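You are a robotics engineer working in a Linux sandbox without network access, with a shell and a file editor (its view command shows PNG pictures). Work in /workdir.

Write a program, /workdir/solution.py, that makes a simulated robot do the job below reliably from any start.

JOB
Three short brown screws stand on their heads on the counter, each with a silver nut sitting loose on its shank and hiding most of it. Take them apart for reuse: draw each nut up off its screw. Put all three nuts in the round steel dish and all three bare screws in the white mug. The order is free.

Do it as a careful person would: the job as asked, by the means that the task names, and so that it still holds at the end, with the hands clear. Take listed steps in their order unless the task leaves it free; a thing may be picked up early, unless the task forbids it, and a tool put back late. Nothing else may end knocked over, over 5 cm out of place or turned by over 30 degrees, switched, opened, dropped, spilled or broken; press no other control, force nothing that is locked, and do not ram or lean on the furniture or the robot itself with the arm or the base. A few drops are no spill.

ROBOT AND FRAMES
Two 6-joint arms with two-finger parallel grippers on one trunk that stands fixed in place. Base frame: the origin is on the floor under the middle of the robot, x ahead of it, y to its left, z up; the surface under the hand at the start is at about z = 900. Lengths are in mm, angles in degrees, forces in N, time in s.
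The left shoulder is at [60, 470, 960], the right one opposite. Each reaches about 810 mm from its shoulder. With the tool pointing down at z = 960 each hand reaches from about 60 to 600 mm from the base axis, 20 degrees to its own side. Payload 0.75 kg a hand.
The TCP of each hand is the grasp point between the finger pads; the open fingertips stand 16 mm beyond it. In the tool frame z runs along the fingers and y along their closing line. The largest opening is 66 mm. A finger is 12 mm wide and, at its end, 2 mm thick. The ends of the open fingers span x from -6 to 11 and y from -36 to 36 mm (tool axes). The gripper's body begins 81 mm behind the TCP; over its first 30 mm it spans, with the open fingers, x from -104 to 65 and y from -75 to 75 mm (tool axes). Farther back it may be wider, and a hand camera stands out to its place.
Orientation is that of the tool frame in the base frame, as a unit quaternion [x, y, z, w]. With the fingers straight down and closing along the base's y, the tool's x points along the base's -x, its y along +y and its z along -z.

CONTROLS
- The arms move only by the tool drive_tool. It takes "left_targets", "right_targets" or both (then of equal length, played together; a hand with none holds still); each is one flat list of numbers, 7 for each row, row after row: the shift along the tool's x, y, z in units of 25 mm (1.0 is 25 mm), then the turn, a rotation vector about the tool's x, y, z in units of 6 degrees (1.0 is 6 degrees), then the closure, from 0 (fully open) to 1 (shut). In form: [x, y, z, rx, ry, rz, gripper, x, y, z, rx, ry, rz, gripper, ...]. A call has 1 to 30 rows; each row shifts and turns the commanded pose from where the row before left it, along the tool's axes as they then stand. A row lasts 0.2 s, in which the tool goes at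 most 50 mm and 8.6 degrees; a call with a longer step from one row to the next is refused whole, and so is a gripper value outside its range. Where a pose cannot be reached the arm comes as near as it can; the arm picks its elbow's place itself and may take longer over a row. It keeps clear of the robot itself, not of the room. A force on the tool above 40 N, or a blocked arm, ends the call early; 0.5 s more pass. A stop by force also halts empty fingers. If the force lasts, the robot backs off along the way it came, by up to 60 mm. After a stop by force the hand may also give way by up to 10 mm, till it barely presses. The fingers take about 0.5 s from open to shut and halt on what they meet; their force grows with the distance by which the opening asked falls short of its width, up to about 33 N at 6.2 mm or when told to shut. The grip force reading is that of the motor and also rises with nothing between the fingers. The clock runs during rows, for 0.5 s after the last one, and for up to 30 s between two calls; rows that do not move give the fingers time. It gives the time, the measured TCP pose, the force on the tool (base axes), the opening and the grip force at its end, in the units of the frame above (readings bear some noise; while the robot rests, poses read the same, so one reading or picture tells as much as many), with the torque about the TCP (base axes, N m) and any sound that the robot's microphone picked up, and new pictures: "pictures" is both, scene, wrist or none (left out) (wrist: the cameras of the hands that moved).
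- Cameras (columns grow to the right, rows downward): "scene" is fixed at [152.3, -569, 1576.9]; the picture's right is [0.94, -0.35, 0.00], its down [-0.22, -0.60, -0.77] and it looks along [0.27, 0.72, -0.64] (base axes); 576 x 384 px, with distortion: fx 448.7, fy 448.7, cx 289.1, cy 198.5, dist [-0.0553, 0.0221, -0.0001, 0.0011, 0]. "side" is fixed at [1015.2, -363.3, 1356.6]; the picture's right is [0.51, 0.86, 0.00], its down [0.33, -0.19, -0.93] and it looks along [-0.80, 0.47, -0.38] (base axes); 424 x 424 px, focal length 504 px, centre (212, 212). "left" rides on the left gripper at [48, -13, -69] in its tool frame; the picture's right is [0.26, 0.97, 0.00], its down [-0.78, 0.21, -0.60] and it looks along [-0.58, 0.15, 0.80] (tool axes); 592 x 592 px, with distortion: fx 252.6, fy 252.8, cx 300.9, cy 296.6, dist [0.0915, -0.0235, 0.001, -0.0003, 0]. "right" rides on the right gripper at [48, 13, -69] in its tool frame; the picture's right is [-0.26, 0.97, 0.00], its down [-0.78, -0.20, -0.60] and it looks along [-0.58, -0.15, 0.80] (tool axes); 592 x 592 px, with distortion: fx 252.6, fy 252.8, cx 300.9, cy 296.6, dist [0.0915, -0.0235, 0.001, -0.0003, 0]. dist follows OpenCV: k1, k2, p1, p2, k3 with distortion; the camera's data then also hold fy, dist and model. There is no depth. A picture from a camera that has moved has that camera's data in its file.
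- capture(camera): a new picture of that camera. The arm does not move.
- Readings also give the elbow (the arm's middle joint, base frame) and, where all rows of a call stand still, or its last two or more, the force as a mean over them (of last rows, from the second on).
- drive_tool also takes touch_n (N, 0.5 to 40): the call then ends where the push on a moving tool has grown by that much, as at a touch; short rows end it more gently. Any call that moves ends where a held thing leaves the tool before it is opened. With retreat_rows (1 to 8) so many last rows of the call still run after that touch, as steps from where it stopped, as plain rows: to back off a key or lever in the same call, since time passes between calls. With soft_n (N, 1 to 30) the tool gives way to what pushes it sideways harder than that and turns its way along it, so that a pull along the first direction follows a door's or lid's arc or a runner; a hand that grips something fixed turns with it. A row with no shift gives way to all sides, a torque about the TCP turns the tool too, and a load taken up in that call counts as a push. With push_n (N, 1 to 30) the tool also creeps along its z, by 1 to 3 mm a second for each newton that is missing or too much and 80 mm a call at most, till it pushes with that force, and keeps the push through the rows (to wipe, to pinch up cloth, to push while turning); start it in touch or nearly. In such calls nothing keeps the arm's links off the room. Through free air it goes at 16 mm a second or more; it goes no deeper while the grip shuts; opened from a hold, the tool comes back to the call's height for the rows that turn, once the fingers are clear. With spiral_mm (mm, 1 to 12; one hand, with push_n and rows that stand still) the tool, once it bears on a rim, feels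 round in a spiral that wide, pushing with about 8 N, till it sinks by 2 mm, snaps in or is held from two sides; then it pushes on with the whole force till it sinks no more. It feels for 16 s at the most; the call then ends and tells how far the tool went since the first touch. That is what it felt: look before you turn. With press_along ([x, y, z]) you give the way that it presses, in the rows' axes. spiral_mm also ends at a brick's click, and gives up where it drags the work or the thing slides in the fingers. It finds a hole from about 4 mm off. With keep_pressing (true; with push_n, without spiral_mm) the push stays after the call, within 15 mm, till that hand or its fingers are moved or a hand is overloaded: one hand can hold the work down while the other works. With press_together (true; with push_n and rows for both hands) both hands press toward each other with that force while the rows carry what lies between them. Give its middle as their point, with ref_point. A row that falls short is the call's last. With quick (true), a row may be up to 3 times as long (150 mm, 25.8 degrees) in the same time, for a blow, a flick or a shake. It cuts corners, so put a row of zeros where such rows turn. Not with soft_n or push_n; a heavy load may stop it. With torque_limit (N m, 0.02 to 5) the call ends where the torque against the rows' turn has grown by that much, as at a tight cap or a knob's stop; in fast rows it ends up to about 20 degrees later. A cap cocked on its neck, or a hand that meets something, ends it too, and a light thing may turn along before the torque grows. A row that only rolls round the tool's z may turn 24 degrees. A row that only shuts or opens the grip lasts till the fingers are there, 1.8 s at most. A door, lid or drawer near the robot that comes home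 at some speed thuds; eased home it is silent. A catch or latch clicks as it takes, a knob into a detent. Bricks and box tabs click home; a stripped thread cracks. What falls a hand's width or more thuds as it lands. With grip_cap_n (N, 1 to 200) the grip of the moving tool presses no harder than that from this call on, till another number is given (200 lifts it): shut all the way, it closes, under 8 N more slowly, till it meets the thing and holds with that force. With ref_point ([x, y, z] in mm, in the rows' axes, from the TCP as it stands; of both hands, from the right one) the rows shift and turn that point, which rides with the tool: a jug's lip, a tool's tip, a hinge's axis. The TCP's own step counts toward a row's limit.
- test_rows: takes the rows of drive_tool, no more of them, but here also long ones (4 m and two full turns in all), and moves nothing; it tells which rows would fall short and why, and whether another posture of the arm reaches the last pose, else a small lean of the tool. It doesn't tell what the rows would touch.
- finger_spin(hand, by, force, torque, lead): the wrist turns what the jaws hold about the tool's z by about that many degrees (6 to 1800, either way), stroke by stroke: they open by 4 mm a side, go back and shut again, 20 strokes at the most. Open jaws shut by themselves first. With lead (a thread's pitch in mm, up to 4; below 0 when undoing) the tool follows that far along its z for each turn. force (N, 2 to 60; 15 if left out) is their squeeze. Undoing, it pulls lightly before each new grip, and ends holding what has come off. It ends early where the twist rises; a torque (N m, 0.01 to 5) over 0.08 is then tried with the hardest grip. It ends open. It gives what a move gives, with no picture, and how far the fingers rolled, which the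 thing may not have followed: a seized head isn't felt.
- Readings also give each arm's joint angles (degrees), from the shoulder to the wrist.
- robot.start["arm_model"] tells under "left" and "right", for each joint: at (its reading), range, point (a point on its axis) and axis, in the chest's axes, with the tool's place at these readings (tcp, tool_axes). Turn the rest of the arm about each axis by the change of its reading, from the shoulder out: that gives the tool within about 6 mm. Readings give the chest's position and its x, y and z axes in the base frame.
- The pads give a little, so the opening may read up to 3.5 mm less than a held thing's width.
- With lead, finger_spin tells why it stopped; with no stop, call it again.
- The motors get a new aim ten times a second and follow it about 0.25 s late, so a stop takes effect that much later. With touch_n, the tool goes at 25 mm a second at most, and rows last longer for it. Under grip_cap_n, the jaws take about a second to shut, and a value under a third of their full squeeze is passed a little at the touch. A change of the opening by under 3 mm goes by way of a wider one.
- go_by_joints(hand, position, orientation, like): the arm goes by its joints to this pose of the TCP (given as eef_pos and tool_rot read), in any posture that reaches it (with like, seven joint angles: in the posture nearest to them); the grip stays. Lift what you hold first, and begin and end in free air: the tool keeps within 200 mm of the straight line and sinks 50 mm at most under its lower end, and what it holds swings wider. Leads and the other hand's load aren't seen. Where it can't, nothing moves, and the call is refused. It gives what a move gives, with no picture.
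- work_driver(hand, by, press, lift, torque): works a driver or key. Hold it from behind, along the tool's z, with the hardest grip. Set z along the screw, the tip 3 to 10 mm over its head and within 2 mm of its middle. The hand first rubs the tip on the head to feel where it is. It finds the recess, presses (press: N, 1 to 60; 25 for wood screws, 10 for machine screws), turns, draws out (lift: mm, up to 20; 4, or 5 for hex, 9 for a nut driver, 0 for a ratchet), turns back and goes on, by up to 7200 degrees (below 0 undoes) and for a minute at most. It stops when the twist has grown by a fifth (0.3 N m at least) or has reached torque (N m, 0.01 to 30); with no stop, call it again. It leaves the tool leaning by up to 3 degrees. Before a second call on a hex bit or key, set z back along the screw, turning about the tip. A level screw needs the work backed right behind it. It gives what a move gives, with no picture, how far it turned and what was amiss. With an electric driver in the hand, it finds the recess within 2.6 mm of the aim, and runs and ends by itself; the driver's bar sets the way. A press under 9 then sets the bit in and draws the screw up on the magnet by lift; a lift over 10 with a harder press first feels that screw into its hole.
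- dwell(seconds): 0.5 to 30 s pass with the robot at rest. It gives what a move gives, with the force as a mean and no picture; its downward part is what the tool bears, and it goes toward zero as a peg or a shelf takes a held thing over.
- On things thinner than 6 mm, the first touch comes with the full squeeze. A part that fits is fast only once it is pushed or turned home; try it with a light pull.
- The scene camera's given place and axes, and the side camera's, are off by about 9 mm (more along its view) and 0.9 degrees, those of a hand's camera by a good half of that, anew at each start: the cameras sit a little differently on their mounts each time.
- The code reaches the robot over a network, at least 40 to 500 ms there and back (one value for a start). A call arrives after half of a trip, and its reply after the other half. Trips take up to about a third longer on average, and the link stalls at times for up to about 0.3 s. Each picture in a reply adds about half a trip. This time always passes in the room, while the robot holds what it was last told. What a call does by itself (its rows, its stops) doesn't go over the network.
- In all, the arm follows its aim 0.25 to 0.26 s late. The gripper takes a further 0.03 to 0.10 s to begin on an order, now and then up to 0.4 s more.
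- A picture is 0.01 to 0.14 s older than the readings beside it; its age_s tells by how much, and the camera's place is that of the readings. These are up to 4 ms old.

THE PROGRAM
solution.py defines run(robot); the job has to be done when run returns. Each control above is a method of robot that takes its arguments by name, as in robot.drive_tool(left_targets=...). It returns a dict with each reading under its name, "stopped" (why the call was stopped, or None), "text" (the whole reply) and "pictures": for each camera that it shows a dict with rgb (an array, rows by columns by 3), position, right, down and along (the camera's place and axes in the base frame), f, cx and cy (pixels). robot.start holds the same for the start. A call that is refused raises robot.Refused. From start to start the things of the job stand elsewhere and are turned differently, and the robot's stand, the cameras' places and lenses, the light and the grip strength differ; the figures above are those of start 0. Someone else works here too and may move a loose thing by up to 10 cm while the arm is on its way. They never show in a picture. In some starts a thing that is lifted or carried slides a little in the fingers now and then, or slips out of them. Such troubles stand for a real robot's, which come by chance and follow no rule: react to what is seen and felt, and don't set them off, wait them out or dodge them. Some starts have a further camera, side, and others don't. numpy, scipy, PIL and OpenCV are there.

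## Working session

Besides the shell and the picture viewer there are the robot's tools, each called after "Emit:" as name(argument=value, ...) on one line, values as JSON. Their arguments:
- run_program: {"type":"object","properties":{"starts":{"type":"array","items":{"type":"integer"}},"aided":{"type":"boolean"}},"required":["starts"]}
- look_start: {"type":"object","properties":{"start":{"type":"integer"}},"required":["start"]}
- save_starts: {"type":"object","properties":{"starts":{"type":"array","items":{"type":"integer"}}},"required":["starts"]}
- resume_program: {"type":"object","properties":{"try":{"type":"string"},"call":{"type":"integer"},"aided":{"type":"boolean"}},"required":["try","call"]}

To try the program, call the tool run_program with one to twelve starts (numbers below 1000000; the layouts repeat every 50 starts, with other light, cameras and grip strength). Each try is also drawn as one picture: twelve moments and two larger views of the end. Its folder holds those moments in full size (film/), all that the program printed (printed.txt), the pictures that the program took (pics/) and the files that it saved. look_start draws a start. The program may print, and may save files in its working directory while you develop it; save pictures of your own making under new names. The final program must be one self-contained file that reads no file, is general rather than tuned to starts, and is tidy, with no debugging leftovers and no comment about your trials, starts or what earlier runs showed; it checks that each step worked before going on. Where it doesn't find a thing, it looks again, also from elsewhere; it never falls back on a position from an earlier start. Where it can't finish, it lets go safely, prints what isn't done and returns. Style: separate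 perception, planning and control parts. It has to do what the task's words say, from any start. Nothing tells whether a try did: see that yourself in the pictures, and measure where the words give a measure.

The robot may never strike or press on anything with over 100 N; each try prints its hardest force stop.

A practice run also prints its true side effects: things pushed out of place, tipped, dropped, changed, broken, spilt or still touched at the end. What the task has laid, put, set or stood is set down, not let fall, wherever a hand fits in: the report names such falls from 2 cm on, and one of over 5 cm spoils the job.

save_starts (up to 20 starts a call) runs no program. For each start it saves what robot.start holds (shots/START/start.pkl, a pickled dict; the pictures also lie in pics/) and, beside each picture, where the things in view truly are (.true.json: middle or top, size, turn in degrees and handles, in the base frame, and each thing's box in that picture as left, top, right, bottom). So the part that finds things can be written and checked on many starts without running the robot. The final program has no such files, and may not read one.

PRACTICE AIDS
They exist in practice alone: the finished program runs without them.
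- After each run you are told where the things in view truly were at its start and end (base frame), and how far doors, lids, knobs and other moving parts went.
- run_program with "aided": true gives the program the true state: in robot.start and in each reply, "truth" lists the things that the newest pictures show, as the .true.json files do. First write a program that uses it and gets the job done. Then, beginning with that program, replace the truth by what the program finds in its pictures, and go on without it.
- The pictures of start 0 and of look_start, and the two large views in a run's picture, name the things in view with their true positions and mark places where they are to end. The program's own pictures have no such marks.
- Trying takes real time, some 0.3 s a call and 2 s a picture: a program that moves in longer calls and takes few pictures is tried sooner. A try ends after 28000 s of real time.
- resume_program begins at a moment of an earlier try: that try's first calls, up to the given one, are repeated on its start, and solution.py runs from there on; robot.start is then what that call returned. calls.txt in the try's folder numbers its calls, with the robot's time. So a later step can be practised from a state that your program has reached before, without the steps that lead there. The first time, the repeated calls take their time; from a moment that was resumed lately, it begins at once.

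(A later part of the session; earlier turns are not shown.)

View /workdir/v/a.png

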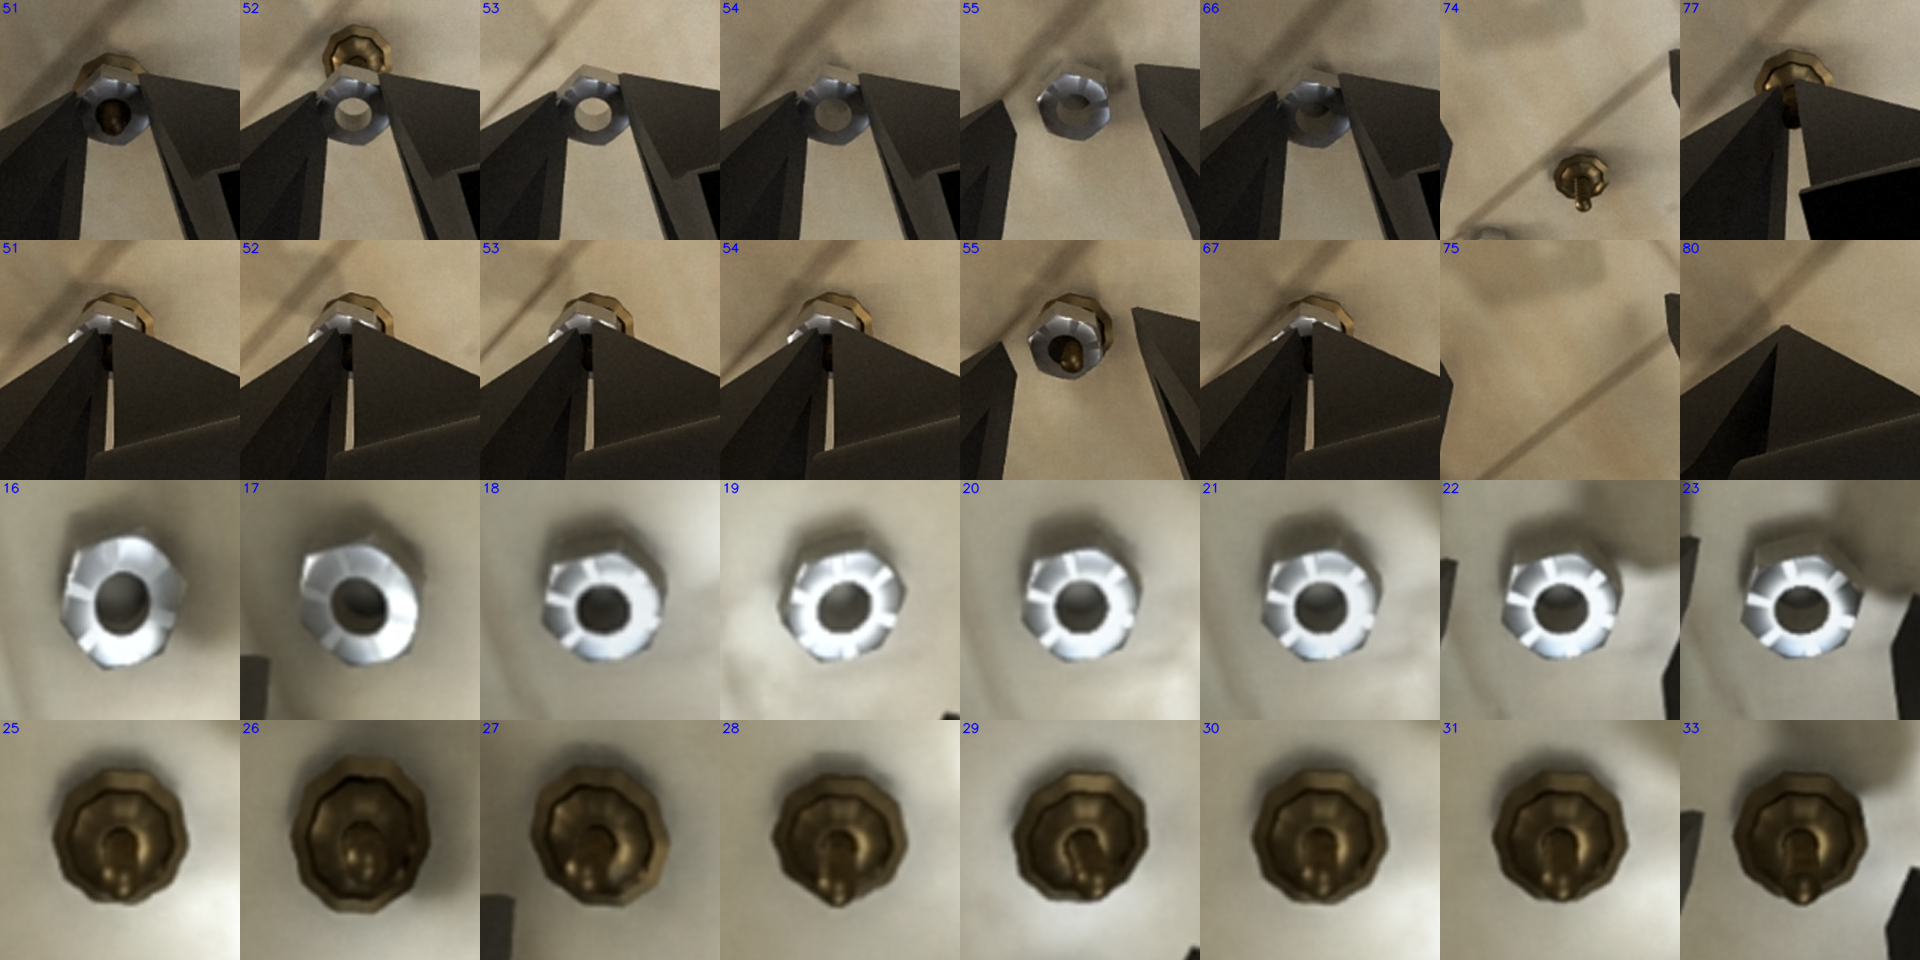

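```bash
cd /workdir && ls && cat mk.sh && cat src/00_head.py src/10_geometry.py src/20_view.py
```

```text
__pycache__
armlib.py
ba.py
ba2.py
dev.py
exp1.py
exp2.py
fing.py
fing2.py
geo.py
kin.py
mk.sh
mont.py
mount.pkl
pics
runs
shots
solution.py
src
start0
summ.py
t1.py
t2.py
v
cat src/[0-9]* $1 src/dev_log.py > solution.py; python3 -m py_compile solution.py
"""Draws three nuts off their screws; the nuts go into the dish, the screws into the mug.

Lengths are in mm and angles in degrees, in the robot's base frame unless said otherwise.
"""
from dataclasses import dataclass, field
from functools import cached_property

import cv2
import numpy as np
from numpy.linalg import norm
from scipy.optimize import least_squares
from scipy.spatial.transform import Rotation

UP = np.array([0.0, 0.0, 1.0])
COUNTER = 900.0
PINCH = np.array([3.5, 0.0, 17.5])  # the middle of the fingertips, in the tool frame
FULL_OPENING = 66.0
STRETCH_MARGIN = 28.0

NUT_WIDTH, NUT_HEIGHT, HOLE_RADIUS = 16.2, 8.0, 3.8
HEAD_RADIUS, HEAD_HEIGHT, SHANK_WIDTH, SCREW_LENGTH, LYING_SLANT = 10.1, 6.0, 5.0, 22.0, 27.0
RIM_HEIGHT = 4.5
SYMMETRY = {"stack": 60, "nut": 60, "screw": 0, "lying screw": 360}
SIGHT_HEIGHT = {"stack": 12.0, "nut": 8.0, "screw": 1.0, "lying screw": 8.0, "mug": 78.5, "dish": 41.5}


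VESSELS = ("mug", "dish")
# ---------------------------------------------------------------- geometry

def turn(rotvec):
    return Rotation.from_rotvec(rotvec, degrees=True).as_matrix()


def turn_of(matrix):
    return Rotation.from_matrix(matrix).as_rotvec(degrees=True)


def frame(x, y, z):
    """The rotation nearest to three rounded axes."""
    u, _, vt = np.linalg.svd(np.array([x, y, z], float).T)
    return u @ vt


def unit(v):
    return v / (norm(v, axis=-1, keepdims=True) + 1e-12)


def wrap(angle, period=360.0):
    return (angle + period / 2) % period - period / 2


def heading(angle):
    a = np.radians(angle)
    return np.stack([np.cos(a), np.sin(a), np.zeros_like(a)], -1)


def bearing(v):
    return np.degrees(np.arctan2(v[1], v[0]))


def above(place, height):
    """The point at a height over the counter, straight above or below a place."""
    return np.array([place[0], place[1], COUNTER + height])


def apart(a, b):
    return norm(np.asarray(a)[..., :2] - np.asarray(b)[..., :2], axis=-1)


def circle(radius, height, count):
    return radius * heading(np.arange(count) * 360 / count) + height * UP


def lattice(*axes):
    return np.stack(np.meshgrid(*axes, indexing="ij"), -1)


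def attitude(yaw, pitch=0.0, roll=0.0):
    """Fingers down and closing across the yaw; pitch swings the tips ahead, roll to the left."""
    return turn([0, 0, yaw]) @ turn([roll, 0, 0]) @ turn([0, -pitch, 0]) @ np.diag([-1.0, 1.0, -1.0])


def finger_outline(opening, length=70.0):
    """Corners of each finger's cross-sections, in tool axes from the pinch point."""
    return np.array([[(x, side * (opening / 2 + y), -d)
                      for d in np.linspace(0, length, 15)
                      for x in (-5 - 0.36 * d, 5 + 0.22 * d)
                      for y in (0, min(2 + 0.44 * d, 24))] for side in (-1, 1)])


class Chain:
    """Kinematics of one arm, from its joint angles to the pinch point between the fingertips."""

    def __init__(self, start, side):
        model = start["arm_model"][side]
        chest = np.array(start["chest position"])
        self.live = [i for i, axis in enumerate(model["axis"]) if np.any(axis)]
        self.zero = np.array(model["at"])[self.live]
        self.limits = np.array(model["range"])[self.live]
        self.points = np.array(model["point"])[self.live] + chest
        self.axes = unit(np.array(model["axis"])[self.live])
        self.tool = frame(*model["tool_axes"])
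        self.tip = np.array(model["tcp"]) + chest + self.tool @ PINCH
        self.shoulder, elbow, wrist = self.points[[1, 2, 4]]
        self.hand_length = norm(self.tip - wrist)
        self.stretch = norm(elbow - self.shoulder) + norm(wrist - elbow) - STRETCH_MARGIN

    def frames(self, joints):
        """Pinch point, tool axes, and each joint's axis with a point on it."""
        rot, shift, axes, points = np.eye(3), np.zeros(3), [], []
        for axis, point, step in zip(self.axes, self.points, turn(self.axes * (joints - self.zero)[:, None])):
            axes.append(rot @ axis)
            points.append(rot @ point + shift)
            shift = shift + rot @ (point - step @ point)
            rot = rot @ step
        return rot @ self.tip + shift, rot @ self.tool, np.array(axes), np.array(points)

    def pose(self, joints):
        return self.frames(joints)[:2]

    def solve(self, tip, rot, joints):
        """The joint angles near the given ones that reach a pose."""
        joints = np.array(joints, float)
        for _ in range(30):
            at, axes_now, axes, points = self.frames(joints)
            miss = np.r_[tip - at, 200 * np.radians(turn_of(rot @ axes_now.T))]
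            if norm(miss) < 0.01:
                break
            jac = np.r_[np.cross(axes, at - points).T, 200 * axes.T]
            step = np.degrees(np.linalg.solve(jac.T @ jac + np.eye(6), jac.T @ miss))
            joints += step * min(1.0, 15 / abs(step).max())
        return joints

    def slack(self, tip, rot):
        """How much farther the wrist could go before the elbow comes close to straight."""
        return self.stretch - norm(tip - self.hand_length * rot[..., 2] - self.shoulder, axis=-1)


# -------------------------------------------------------------- perception

def sample(image, pixels):
    """Bilinear values of an image at an array of (column, row) places."""
    flat = pixels.reshape(-1, 2).astype(np.float32)
    padded = np.zeros((-(-len(flat) // 512) * 512, 2), np.float32)
    padded[:len(flat)] = flat
    values = cv2.remap(image, padded.reshape(-1, 512, 2), None, cv2.INTER_LINEAR, borderMode=cv2.BORDER_REPLICATE)
    return values.reshape(len(padded), -1)[:len(flat)].reshape(pixels.shape[:-1] + image.shape[2:])


def blur(image, sigma):
    return cv2.GaussianBlur(image, (0, 0), sigma)


class View:
    """A picture with its camera's pose. `clear` marks the pixels that the fingers don't cover."""

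    def __init__(self, picture):
        self.rgb = np.asarray(picture["rgb"], np.float32)
        self.focal = np.array([picture["f"], picture.get("fy", picture["f"])])
        self.centre = np.array([picture["cx"], picture["cy"]])
        self.dist = np.array(picture.get("dist", np.zeros(5)), float)
        self.origin = np.array(picture["position"], float)
        self.axes = frame(picture["right"], picture["down"], picture["along"])
        self.clear = np.zeros(self.rgb.shape[:2], np.float32)
        self.clear[3:-3, 3:-3] = 1
        logs = np.log(self.rgb + 12)
        self.light = logs.mean(2)
        self.blue = logs[..., 2] - logs[..., 0]

    @cached_property
    def slopes(self):
        """Relative change per pixel of brightness and of blueness, along columns and rows."""
        sharp, soft = blur(self.rgb, 0.7), blur(self.rgb, 6) + 5
        planes = sharp.mean(2), 1.5 * (sharp[..., 2] - sharp[..., 0] * soft[..., 2] / soft[..., 0])
        return np.dstack([np.gradient(plane, axis=axis) / (soft.mean(2) + 20) for plane in planes for axis in (1, 0)])

    def pixels(self, local):
        """Where points given in the camera's axes appear; those far out of view land off the picture."""
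        depth = np.maximum(local[..., 2], 0.55 * norm(local[..., :2], axis=-1) + 1e-6)
        x, y = local[..., 0] / depth, local[..., 1] / depth
        k1, k2, p1, p2, k3 = self.dist
        r2 = x * x + y * y
        gain = 1 + r2 * (k1 + r2 * (k2 + r2 * k3))
        bent = np.stack([x * gain + 2 * p1 * x * y + p2 * (r2 + 2 * x * x),
                         y * gain + 2 * p2 * x * y + p1 * (r2 + 2 * y * y)], -1)
        return np.where((depth > local[..., 2])[..., None], 10 * bent, bent) * self.focal + self.centre

    def project(self, points):
        return self.pixels((points - self.origin) @ self.axes)

    def silhouette(self, points):
        mask = np.zeros(self.clear.shape, np.uint8)
        cv2.fillConvexPoly(mask, cv2.convexHull(self.project(points).round().astype(np.int32)), 1)
        return mask


def finger_edges(opening, count):
    """Points along the three outline edges at each fingertip, in tool axes from the pinch point."""
    ends = np.array([[(-3.5, 0, 0), (3.5, 0, 0)],
                     [(-19.46, 4.04, -40), (-5.70, 0.20, -2)],
                     [(5.38, 2.40, -2), (9.39, 11.25, -22)]])
    edges = np.linspace(ends[:, 0], ends[:, 1], count, axis=1) + [0, opening / 2 - 0.08, 0]
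    return np.concatenate([edges, edges[:, ::-1] * [1, -1, 1]])


def fit_mount(view, opening, origin, axes):
    """The hand camera's true place and axes on the tool, from the fingers' outline; None if it isn't seen."""
    def outline(edges, error):
        pixels = view.pixels((edges - origin - axes @ error[:3]) @ axes @ turn(error[3:]))
        along = unit(np.gradient(pixels, axis=1))
        return pixels.reshape(-1, 2), (along[..., ::-1] * [1, -1]).reshape(-1, 2)

    grey = view.rgb.mean(2)
    edges = finger_edges(opening, 3)
    outward = outline(edges, np.zeros(6))[1]
    shifts = lattice(np.arange(-14, 15.0), np.arange(-14, 15.0), np.arange(-30, 31.0, 2)).reshape(-1, 3)
    pixels = view.pixels((edges.reshape(-1, 3) - origin) @ axes - shifts[:, None])
    soft = blur(np.minimum(grey, 110), 2)
    contrast = (sample(soft, pixels + 3 * outward) - sample(soft, pixels - 3 * outward)).sum(1)
    error = np.r_[shifts[contrast.argmax()], 0, 0, 0]
    edges = finger_edges(opening, 10)
    spread = np.array([4, 4, 8, 0.35, 0.35, 0.35])
    for span in (7, 4, 3):
        pixels, outward = outline(edges, error)
        steps = np.arange(-span, span + 0.1, 0.25)
        across = pixels[:, None] + outward[:, None] * steps[:, None]
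        rise = sample(grey, across + outward[:, None]) - sample(grey, across - outward[:, None])
        peak = rise.max(1, keepdims=True)
        weight = np.maximum(rise - peak / 2, 1e-6) * (abs(steps - steps[rise.argmax(1), None]) < 2.5)
        seen = pixels + outward * (weight @ steps / weight.sum(1))[:, None]
        sharp = peak[:, 0] > 12

        def misfit(e):
            return np.r_[((outline(edges, e)[0] - seen) * outward).sum(1)[sharp] / 0.25, e / spread]

        fit = least_squares(misfit, error, loss="soft_l1", f_scale=2.0)
        error = fit.x
    if (abs(fit.fun[:-6]) < 2).sum() < 0.85 * len(seen):
        return None
    return origin + axes @ error[:3], axes @ turn(error[3:])
```

```bash
cd /workdir && cat src/25_parts.py src/35_atlas.py src/50_arm.py src/dev_log.py exp2.py dev.py
```

```text
def edge_support(view, points, tangents, dark_inside):
    """How well (0 to 1) the picture shows an edge at each point, and whether the point is in view."""
    pixels = view.project(points)
    along = unit(view.project(points + 0.2 * tangents) - pixels)
    slope = sample(view.slopes, pixels)
    across = slope[..., 1::2] * along[..., :1] - slope[..., 0::2] * along[..., 1:]
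    lengthwise = slope[..., 0::2] * along[..., :1] + slope[..., 1::2] * along[..., 1:]
    strength = np.where(dark_inside & (across[..., 0] < 0), 0, norm(across, axis=-1))
    strength = np.maximum(strength - 0.7 * norm(lengthwise, axis=-1), 0)
    return strength / (strength + 0.06), sample(view.clear, pixels) > 0.99


def ring_edge(radius, height, count):
    return circle(radius, height, count), np.cross(UP, circle(1, 0, count))


def nut_edges(yaw, eye, base):
    """The six edges of the nut's top and the rim of its hole."""
    faces = heading(yaw + np.repeat(np.arange(6) * 60.0, 5))
    along = np.cross(UP, faces)
    reach = np.tile(np.linspace(-3.9, 3.9, 5), 6)[:, None]
    top = NUT_WIDTH / 2 * faces + reach * along + (base + NUT_HEIGHT) * UP
    hole, round_hole = ring_edge(HOLE_RADIUS, base + NUT_HEIGHT, 18)
    shown = (unit(hole[:, :2]) @ unit(eye[:2]) > -0.3) | (base == 0)
    return [(top, along, False), (hole[shown], round_hole[shown], True)]


def screw_edges(eye):
    """The outline of a bare screw, in its own frame: the rim of its head and the sides of its shank."""
    rim, round_rim = ring_edge(HEAD_RADIUS, RIM_HEIGHT, 30)
    side = unit(np.cross(UP, eye))
    shank_end = SCREW_LENGTH * norm(eye[:2]) / max(abs(eye[2]), 1e-3)
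    shown = (abs(rim @ side) > 3.5) | (rim @ eye * eye[2] > 0) | (shank_end < HEAD_RADIUS - 1)
    edges = [(rim[shown], round_rim[shown] * np.sign(eye[2]), True)]
    heights = np.linspace(7, 19, 7)
    heights = heights[heights / SCREW_LENGTH * shank_end > HEAD_RADIUS + 1][:, None]
    for sign in (1, -1):
        edges.append((heights * UP + sign * SHANK_WIDTH / 2 * side, sign * UP + 0 * heights, True))
    return edges


def part_edges(kind, yaw, eye):
    """A part's visible edges, from the middle of its foot: points, tangents, and whether it's dark inside."""
    if kind == "nut":
        edges = nut_edges(yaw, eye, 0.0)
    elif kind == "stack":
        rim, round_rim = ring_edge(HEAD_RADIUS, RIM_HEIGHT, 30)
        shown = norm((rim + eye / eye[2] * np.array([6, 10, 14])[:, None, None])[..., :2], axis=-1).min(0) > 9.8
        edges = nut_edges(yaw, eye, HEAD_HEIGHT) + [(rim[shown], round_rim[shown], True)]
    elif kind == "screw":
        edges = screw_edges(eye)
    else:
        lie = turn([0, 0, yaw]) @ turn([0, 90 + LYING_SLANT, 0])
        lift = HEAD_RADIUS * np.cos(np.radians(LYING_SLANT)) * UP
        edges = [(points @ lie.T + lift, tangents @ lie.T, dark) for points, tangents, dark in screw_edges(eye @ lie)]
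    return (np.vstack([edge[0] for edge in edges]), np.vstack([edge[1] for edge in edges]),
            np.concatenate([np.full(len(edge[0]), edge[2]) for edge in edges]))


@dataclass
class Sighting:
    kind: str
    place: np.ndarray  # the middle of the thing's foot
    score: float
    view: View
    yaw: float = 0.0


def match_scores(view, edges, places):
    points, tangents, dark = edges
    support, shown = edge_support(view, places[:, None] + points, tangents, dark)
    return np.where(shown, support, 0.2).mean(1)


def fit_part(view, kind, near, span, yaw=None):
    """Fits a part's edges within `span` of a place; its distance from the camera follows from its size."""
    eye = unit(view.origin - near)
    step = max(0.7, 0.8 * norm(view.origin - near) / view.focal[0])
    period = SYMMETRY[kind]
    yaws = [yaw] if yaw is not None else np.arange(0, period, 10.0) if period else [0.0]
    reach = np.arange(-span, span + step, step)
    places = near + lattice(reach, reach, [0.0]).reshape(-1, 3)
    for turn_step, depth_step in ((5, 2.0), (5, 2.0), (3, 1.5), (2, 0.8), (1, 0.4), (0, 0)):
        scores = np.array([match_scores(view, part_edges(kind, y, eye), places) for y in yaws])
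        i, j = np.unravel_index(scores.argmax(), scores.shape)
        place, yaw, step = places[j], yaws[i], 0.6 * step
        reach = np.arange(-2, 3.0)
        ray = unit(view.origin - place - SIGHT_HEIGHT[kind] * UP)
        places = place + lattice(reach * step, reach * step, reach * depth_step).reshape(-1, 3) @ [[1, 0, 0], [0, 1, 0], ray]
        yaws = yaw + turn_step * np.array([-1, 0, 1] if period else [0])
    return Sighting(kind, place, scores.max(), view, yaw)


@dataclass(eq=False)
class Track:
    """The sightings of one thing while it stays where it is."""
    kind: str
    place: np.ndarray
    yaw: float = 0.0
    rows: list = field(default_factory=list)


class Atlas:
    """Fuses sightings into the places of things and, with them, into the errors of the joint readings."""

    OFFSET_SPREAD = np.array([0.6, 0.8, 0.8, 2.0, 2.0, 2.0])
    HEIGHT_SPREAD = 2.0

    def __init__(self, arms):
        self.arms = arms
        self.tracks = []

    def add(self, sighting, track=None):
        """Adds a hand camera's sighting to a track, or opens a new one with it."""
        if track is None:
            track = Track(sighting.kind, sighting.place)
            self.tracks.append(track)
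        view, lift = sighting.view, SIGHT_HEIGHT[sighting.kind] * UP
        sight = sighting.place + lift - view.origin
        distance, along = norm(sight), np.outer(unit(sight), unit(sight))
        sideways = 0.25 + 1.2 * (distance / 200) ** 3 + (0.6 if sighting.kind in VESSELS else 0)
        weight = (np.eye(3) - along) / sideways + along / (0.5 + sideways + 3 * (distance / 200) ** 3)
        _, _, axes, points = view.arm.chain.frames(view.joints + view.offsets)
        drift = np.radians(np.cross(axes, sighting.place + lift - points)).T
        row = np.zeros((3, 16))
        row[:, :3] = np.eye(3)
        first = 3 + 6 * self.arms.index(view.arm)
        row[:, first:first + 6] = -drift
        row[:, 15] = sighting.place - drift @ view.offsets
        track.rows.append(weight @ row)
        track.yaw = sighting.yaw
        self.solve()
        return track

    def solve(self):
        on_counter = np.r_[UP, np.zeros(12), COUNTER] / self.HEIGHT_SPREAD
        systems = [np.vstack(track.rows + [on_counter]) for track in self.tracks]
        weights = [np.ones(len(system)) for system in systems]
        for _ in range(4):
            normals = [system.T @ (system * weight[:, None]) for system, weight in zip(systems, weights)]
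            gains = [np.linalg.solve(normal[:3, :3], normal[:3, 3:]) for normal in normals]
            shared = sum(normal[3:, 3:] - normal[3:, :3] @ gain for normal, gain in zip(normals, gains))
            offsets = np.linalg.solve(shared[:12, :12] + np.diag(np.tile(self.OFFSET_SPREAD, 2) ** -2), shared[:12, 12])
            for i, (track, gain) in enumerate(zip(self.tracks, gains)):
                track.place = gain @ np.r_[-offsets, 1]
                weights[i] = 1 / (1 + (systems[i] @ np.r_[track.place, offsets, -1] / 2.5) ** 2)
        for arm, own in zip(self.arms, offsets.reshape(2, 6)):
            arm.offsets = own


# ----------------------------------------------------------------- control

class Arm:
    """One arm with its gripper and camera.

    A joint sticks until its command leads it by a dead band, so every move adds that lead on the
    side to which the joint is to turn. `offsets` are the estimated errors of the joint readings.
    """

    def __init__(self, robot, side):
        self.robot, self.side = robot, side
        self.chain = Chain(robot.start, side)
        self.offsets = np.zeros(6)
        self.band = np.array([0.15, 0.8, 0.4, 0.15, 0.15, 0.12])
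        self.lead = np.zeros(6)
        self.closure = 0.0
        self.take_reading(robot.start)
        view = View(robot.start["pictures"][side])
        self.stated_mount = (view.origin - self.tip) @ self.rot, self.rot.T @ view.axes
        self.mount = self.stated_mount

    def take_reading(self, reply):
        rot = Rotation.from_quat(reply[self.side + "_tool_rot"]).as_matrix()
        tip = np.array(reply[self.side + "_eef_pos"]) + rot @ PINCH
        self.joints = self.chain.solve(tip, rot, np.array(reply[self.side + "_joint angles"])[self.chain.live])
        self.opening = reply[self.side + "_opening"]
        self.reply = reply

    @property
    def tip(self):
        return self.chain.pose(self.joints + self.offsets)[0]

    @property
    def rot(self):
        return self.chain.pose(self.joints + self.offsets)[1]

    def look(self):
        view = View(self.robot.capture(camera=self.side)["pictures"][self.side])
        read_tip = self.chain.pose(self.joints)[0]
        view.joints = self.chain.solve(read_tip, view.axes @ self.stated_mount[1].T, self.joints)
        view.arm, view.opening = self, self.opening
        self.place_view(view)
        tip, rot = self.chain.pose(view.joints + self.offsets)
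        for finger in finger_outline(self.opening):
            view.clear[cv2.dilate(view.silhouette(tip + finger @ rot.T), np.ones((5, 5))) > 0] = 0
        return view

    def place_view(self, view):
        tip, rot = self.chain.pose(view.joints + self.offsets)
        view.origin, view.axes = tip + rot @ self.mount[0], rot @ self.mount[1]
        view.offsets = self.offsets.copy()

    def drive(self, rows, **options):
        targets = [float(value) for row in rows for value in (*row, self.closure)]
        self.take_reading(self.robot.drive_tool(**{self.side + "_targets": targets}, **options))
        if self.reply["stopped"]:
            self.lead = np.zeros(6)
        return not self.reply["stopped"]

    def grip(self, opening):
        self.closure = 1 - opening / FULL_OPENING
        self.drive(np.zeros((2, 6)))

    def move(self, tip, rot=None, step=30.0, **options):
        """Goes along a straight line, `step` mm to a row; False if the move was stopped."""
        tip0, rot0 = self.tip, self.rot
        swing = np.zeros(3) if rot is None else turn_of(rot0.T @ rot)
        length = norm(tip - tip0)
        count = int(max(1, np.ceil(length / step), np.ceil(norm(swing) / 6)))
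        if count > 24:
            return (self.move((tip + tip0) / 2, rot0 @ turn(swing / 2), step, **options)
                    and self.move(tip, rot0 @ turn(swing), step, **options))
        shares = np.arange(1, count + 1) / count
        if length / count > 10:
            shares = np.r_[0.3 / count, shares[:-1], 1 - 0.35 / count, 1 - 0.1 / count, 1]
        joints, lead, commands = self.joints, self.lead, [self.joints + self.lead]
        for share in shares:
            goal = self.chain.solve(tip0 + share * (tip - tip0), rot0 @ turn(share * swing), joints + self.offsets) - self.offsets
            turning = abs(goal - joints) > 0.04
            lead = np.where(turning, self.band * np.sign(goal - joints), lead)
            if len(commands) == 1:
                commands.append(joints + lead)
            joints = np.where(turning, goal, joints)
            commands.append(joints + lead)
        poses = [self.chain.pose(command) for command in commands]
        rows = [np.r_[((b - a) @ ra - ra.T @ rb @ PINCH + PINCH) / 25, turn_of(ra.T @ rb) / 6]
                for (a, ra), (b, rb) in zip(poses, poses[1:])]
        before, lead_before = self.joints, self.lead
        if not self.drive(rows + [np.zeros(6)], **options):
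            return False
        short = (joints - self.joints) * np.sign(lead)
        if length < 60 and norm(swing) < 10:
            self.band = np.clip(self.band + 0.2 * short * (lead * lead_before < 0), 0.05, 1.6)
        moved = abs(self.joints - before) > 0.12
        self.lead = np.where(moved, self.band * np.sign(lead), np.clip(commands[-1] - self.joints, -self.band, self.band))
        return True


# ---- development logging
import pickle as _pk, traceback as _tb, time as _time
np.set_printoptions(suppress=True, linewidth=250, precision=2)
_LOG = open('log.txt', 'w'); _VIEWS = []; _MOVES = []
def log(*a): print(*a, file=_LOG, flush=True)
_look, _move, _grip = Arm.look, Arm.move, Arm.grip
def look(self):
    cap = self.robot.capture; got = {}
    class R:
        def capture(_, **k): got.update(cap(**k)); return got
    robot, self.robot = self.robot, R()
    try: v = _look(self)
    finally: self.robot = robot
    pic = dict(got['pictures'][self.side]); pic['rgb'] = cv2.imencode('.png', pic['rgb'][..., ::-1])[1]
    v.n = len(_VIEWS)
    _VIEWS.append(dict(pic=pic, side=self.side, joints=v.joints, offsets=v.offsets, origin=v.origin, axes=v.axes, opening=v.opening, mount=self.mount,
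                       tip=self.tip, rot=self.rot, truth=got.get('truth'), t=self.reply['t']))
    log('   view', v.n, self.side)
    return v
def move(self, tip, rot=None, *a, **k):
    q0, l0, b0 = self.joints, self.lead, self.band
    goal = self.chain.solve(tip, self.rot if rot is None else rot, q0 + self.offsets) - self.offsets
    ok = _move(self, tip, rot, *a, **k); r = self.reply
    _MOVES.append(dict(side=self.side, q0=q0, l0=l0, b0=b0, goal=goal, q=self.joints, ok=ok, err=self.tip - tip))
    log('   move', self.side[0], 't', r['t'], np.round(tip, 1), 'err', np.round(self.tip - tip, 1), 'F', r[self.side + '_contact_force'], 'op', self.opening, r['stopped'] or '', [(k, v) for k, v in r.items() if 'sound' in k or 'heard' in k] or '')
    return ok
def grip(self, *a, **k):
    o = _grip(self, *a, **k); r = self.reply
    log('   grip', self.side[0], 't', r['t'], a, self.opening, r[self.side + '_grasp_force'], np.round(self.tip, 1), r['stopped'] or '', [(k, v) for k, v in r.items() if 'sound' in k or 'heard' in k] or '')
    return o
Arm.look, Arm.move, Arm.grip = look, move, grip
_run = run
def run(robot):
    try: _run(robot)
    finally:
        log('cpu', _time.process_time())
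        _pk.dump((robot.start, _VIEWS, _MOVES), open('log.pkl', 'wb'))
def run(robot):
    A={s:Arm(robot,s) for s in ('left','right')};at=Atlas(list(A.values()))
    N=[t['centre'] for t in robot.start['truth'] if t['name']=='nut']
    for s,g in (('left',1),('right',-1)):
        A[s].move(np.array([330,g*330,1130.]),attitude(0,8))
    for s,g in (('left',1),('right',-1)):
        a=A[s];v=a.look();a.mount=fit_mount(v,a.opening,*a.stated_mount)
        cs=[c for c in N if c[1]*g>0]
        if not cs:continue
        c=above(min(cs),0);R=attitude(-g*30 if g>0 else -30)
        def see(kind,tr,near=None,span=4):
            f=fit_part(a.look(),kind,tr.place if tr else near,span);_VIEWS[-1]['kind']=kind;_VIEWS[-1]['near']=f.place
            tr=at.add(f,tr);log(kind,f.place,'%.2f %.0f'%(f.score,f.yaw),'track',tr.place,'rel',tr.place-a.tip,a.offsets);return tr
        def orbit(kind,tr):
            for d in ([25,0,45],[0,25,45],[-20,0,45],[0,-25,45],[0,0,45],[0,0,28]):
                a.move(tr.place+R@(np.array(d)*[-1,1,-1]),R,step=10);tr=see(kind,tr)
        def grasp(kind,tr,h,op):
            a.grip(op)
            a.move(tr.place+(h+9)*UP,R,step=5);see(kind,tr,span=2)
            for i in range(3):
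                a.move(tr.place+h*UP,R,step=3);see(kind,tr,span=2)
                if norm(a.tip-tr.place-h*UP)<1.3:break
            a.grip(0);a.look();log(a.reply['truth'])
        a.move(above(c,110),attitude(-g*30,10));tr=see('stack',None,c,20)
        a.move(above(c,90),R);a.grip(56);orbit('stack',tr);grasp('stack',tr,8.5,32)
        a.move(a.tip+24*UP,step=3);a.look();log(a.reply['truth'])
        spot=tr.place+[0,g*55,0]
        a.move(spot+32*UP,step=10);a.look();a.move(spot+4*UP,step=5);a.look();a.grip(32);a.look();a.move(spot+45*UP,step=10);a.grip(56)
        tn=see('nut',None,spot,8);orbit('nut',tn);grasp('nut',tn,3,32);a.move(a.tip+10*UP,step=3);a.move(a.tip-10*UP,step=3);a.grip(32);a.move(spot+45*UP,step=10);a.grip(56)
        a.move(tr.place+45*UP,step=10);ts=see('screw',None,tr.place,8);orbit('screw',ts)
        a.move(ts.place+R@[45,0,-25],R,step=10);a.look();a.move(ts.place+28*UP,R,step=10)
        grasp('screw',ts,10,28);a.move(a.tip+30*UP,step=5);a.look();log(a.reply['truth'])
        a.move(a.tip-29*UP,step=5);a.grip(24);a.look();a.move(a.tip+90*UP);a.grip(66);a.look()
        a.move(np.array([330,g*330,1130.]),attitude(0,8))
import glob,pickle,sys,cv2,numpy as np
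from mont import mont
for f in sorted(glob.glob('/workdir/src/[0-9]*.py')): exec(compile(open(f).read(),f,'exec'))
np.set_printoptions(suppress=True, linewidth=250, precision=2)
def load(d,only=None):
    start,V,M=pickle.load(open(d+'/log.pkl','rb'));out=[]
    for n,r in enumerate(V):
        if only is not None and not (only(r) if callable(only) else n in only): continue
        p=dict(r['pic']);p['rgb']=cv2.imdecode(p['rgb'],1)[...,::-1];v=View(p)
        for k in r:
            if k!='pic':setattr(v,k,r[k])
        v.n=n;v.run=d
        for f in finger_outline(v.opening): v.clear[cv2.dilate(v.silhouette(v.tip+f@v.rot.T),np.ones((5,5)))>0]=0
        out.append(v)
    return start,out,M
def bgr(v): return np.ascontiguousarray(v.rgb[...,::-1]).astype('u1')
def crop(v,P,half=18,size=240,pts=None,text=None):
    u=v.project(np.array(P,float));s=size/(2*half*v.focal[0]/((P-v.origin)@v.axes[:,2]))
    M=np.array([[s,0,size/2-s*u[0]],[0,s,size/2-s*u[1]]]);im=cv2.warpAffine(bgr(v),M,(size,size),flags=cv2.INTER_CUBIC)
    if pts is not None:
        for q in v.project(pts.reshape(-1,3))*s+M[:,2]: cv2.circle(im,(int(q[0]*16),int(q[1]*16)),12,(0,0,255),-1,cv2.LINE_AA,4)
    if text:
        for i,t in enumerate(text.split('\n')):cv2.putText(im,t,(2,12+13*i),0,.42,(255,0,0),1,cv2.LINE_AA)
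    return im
```

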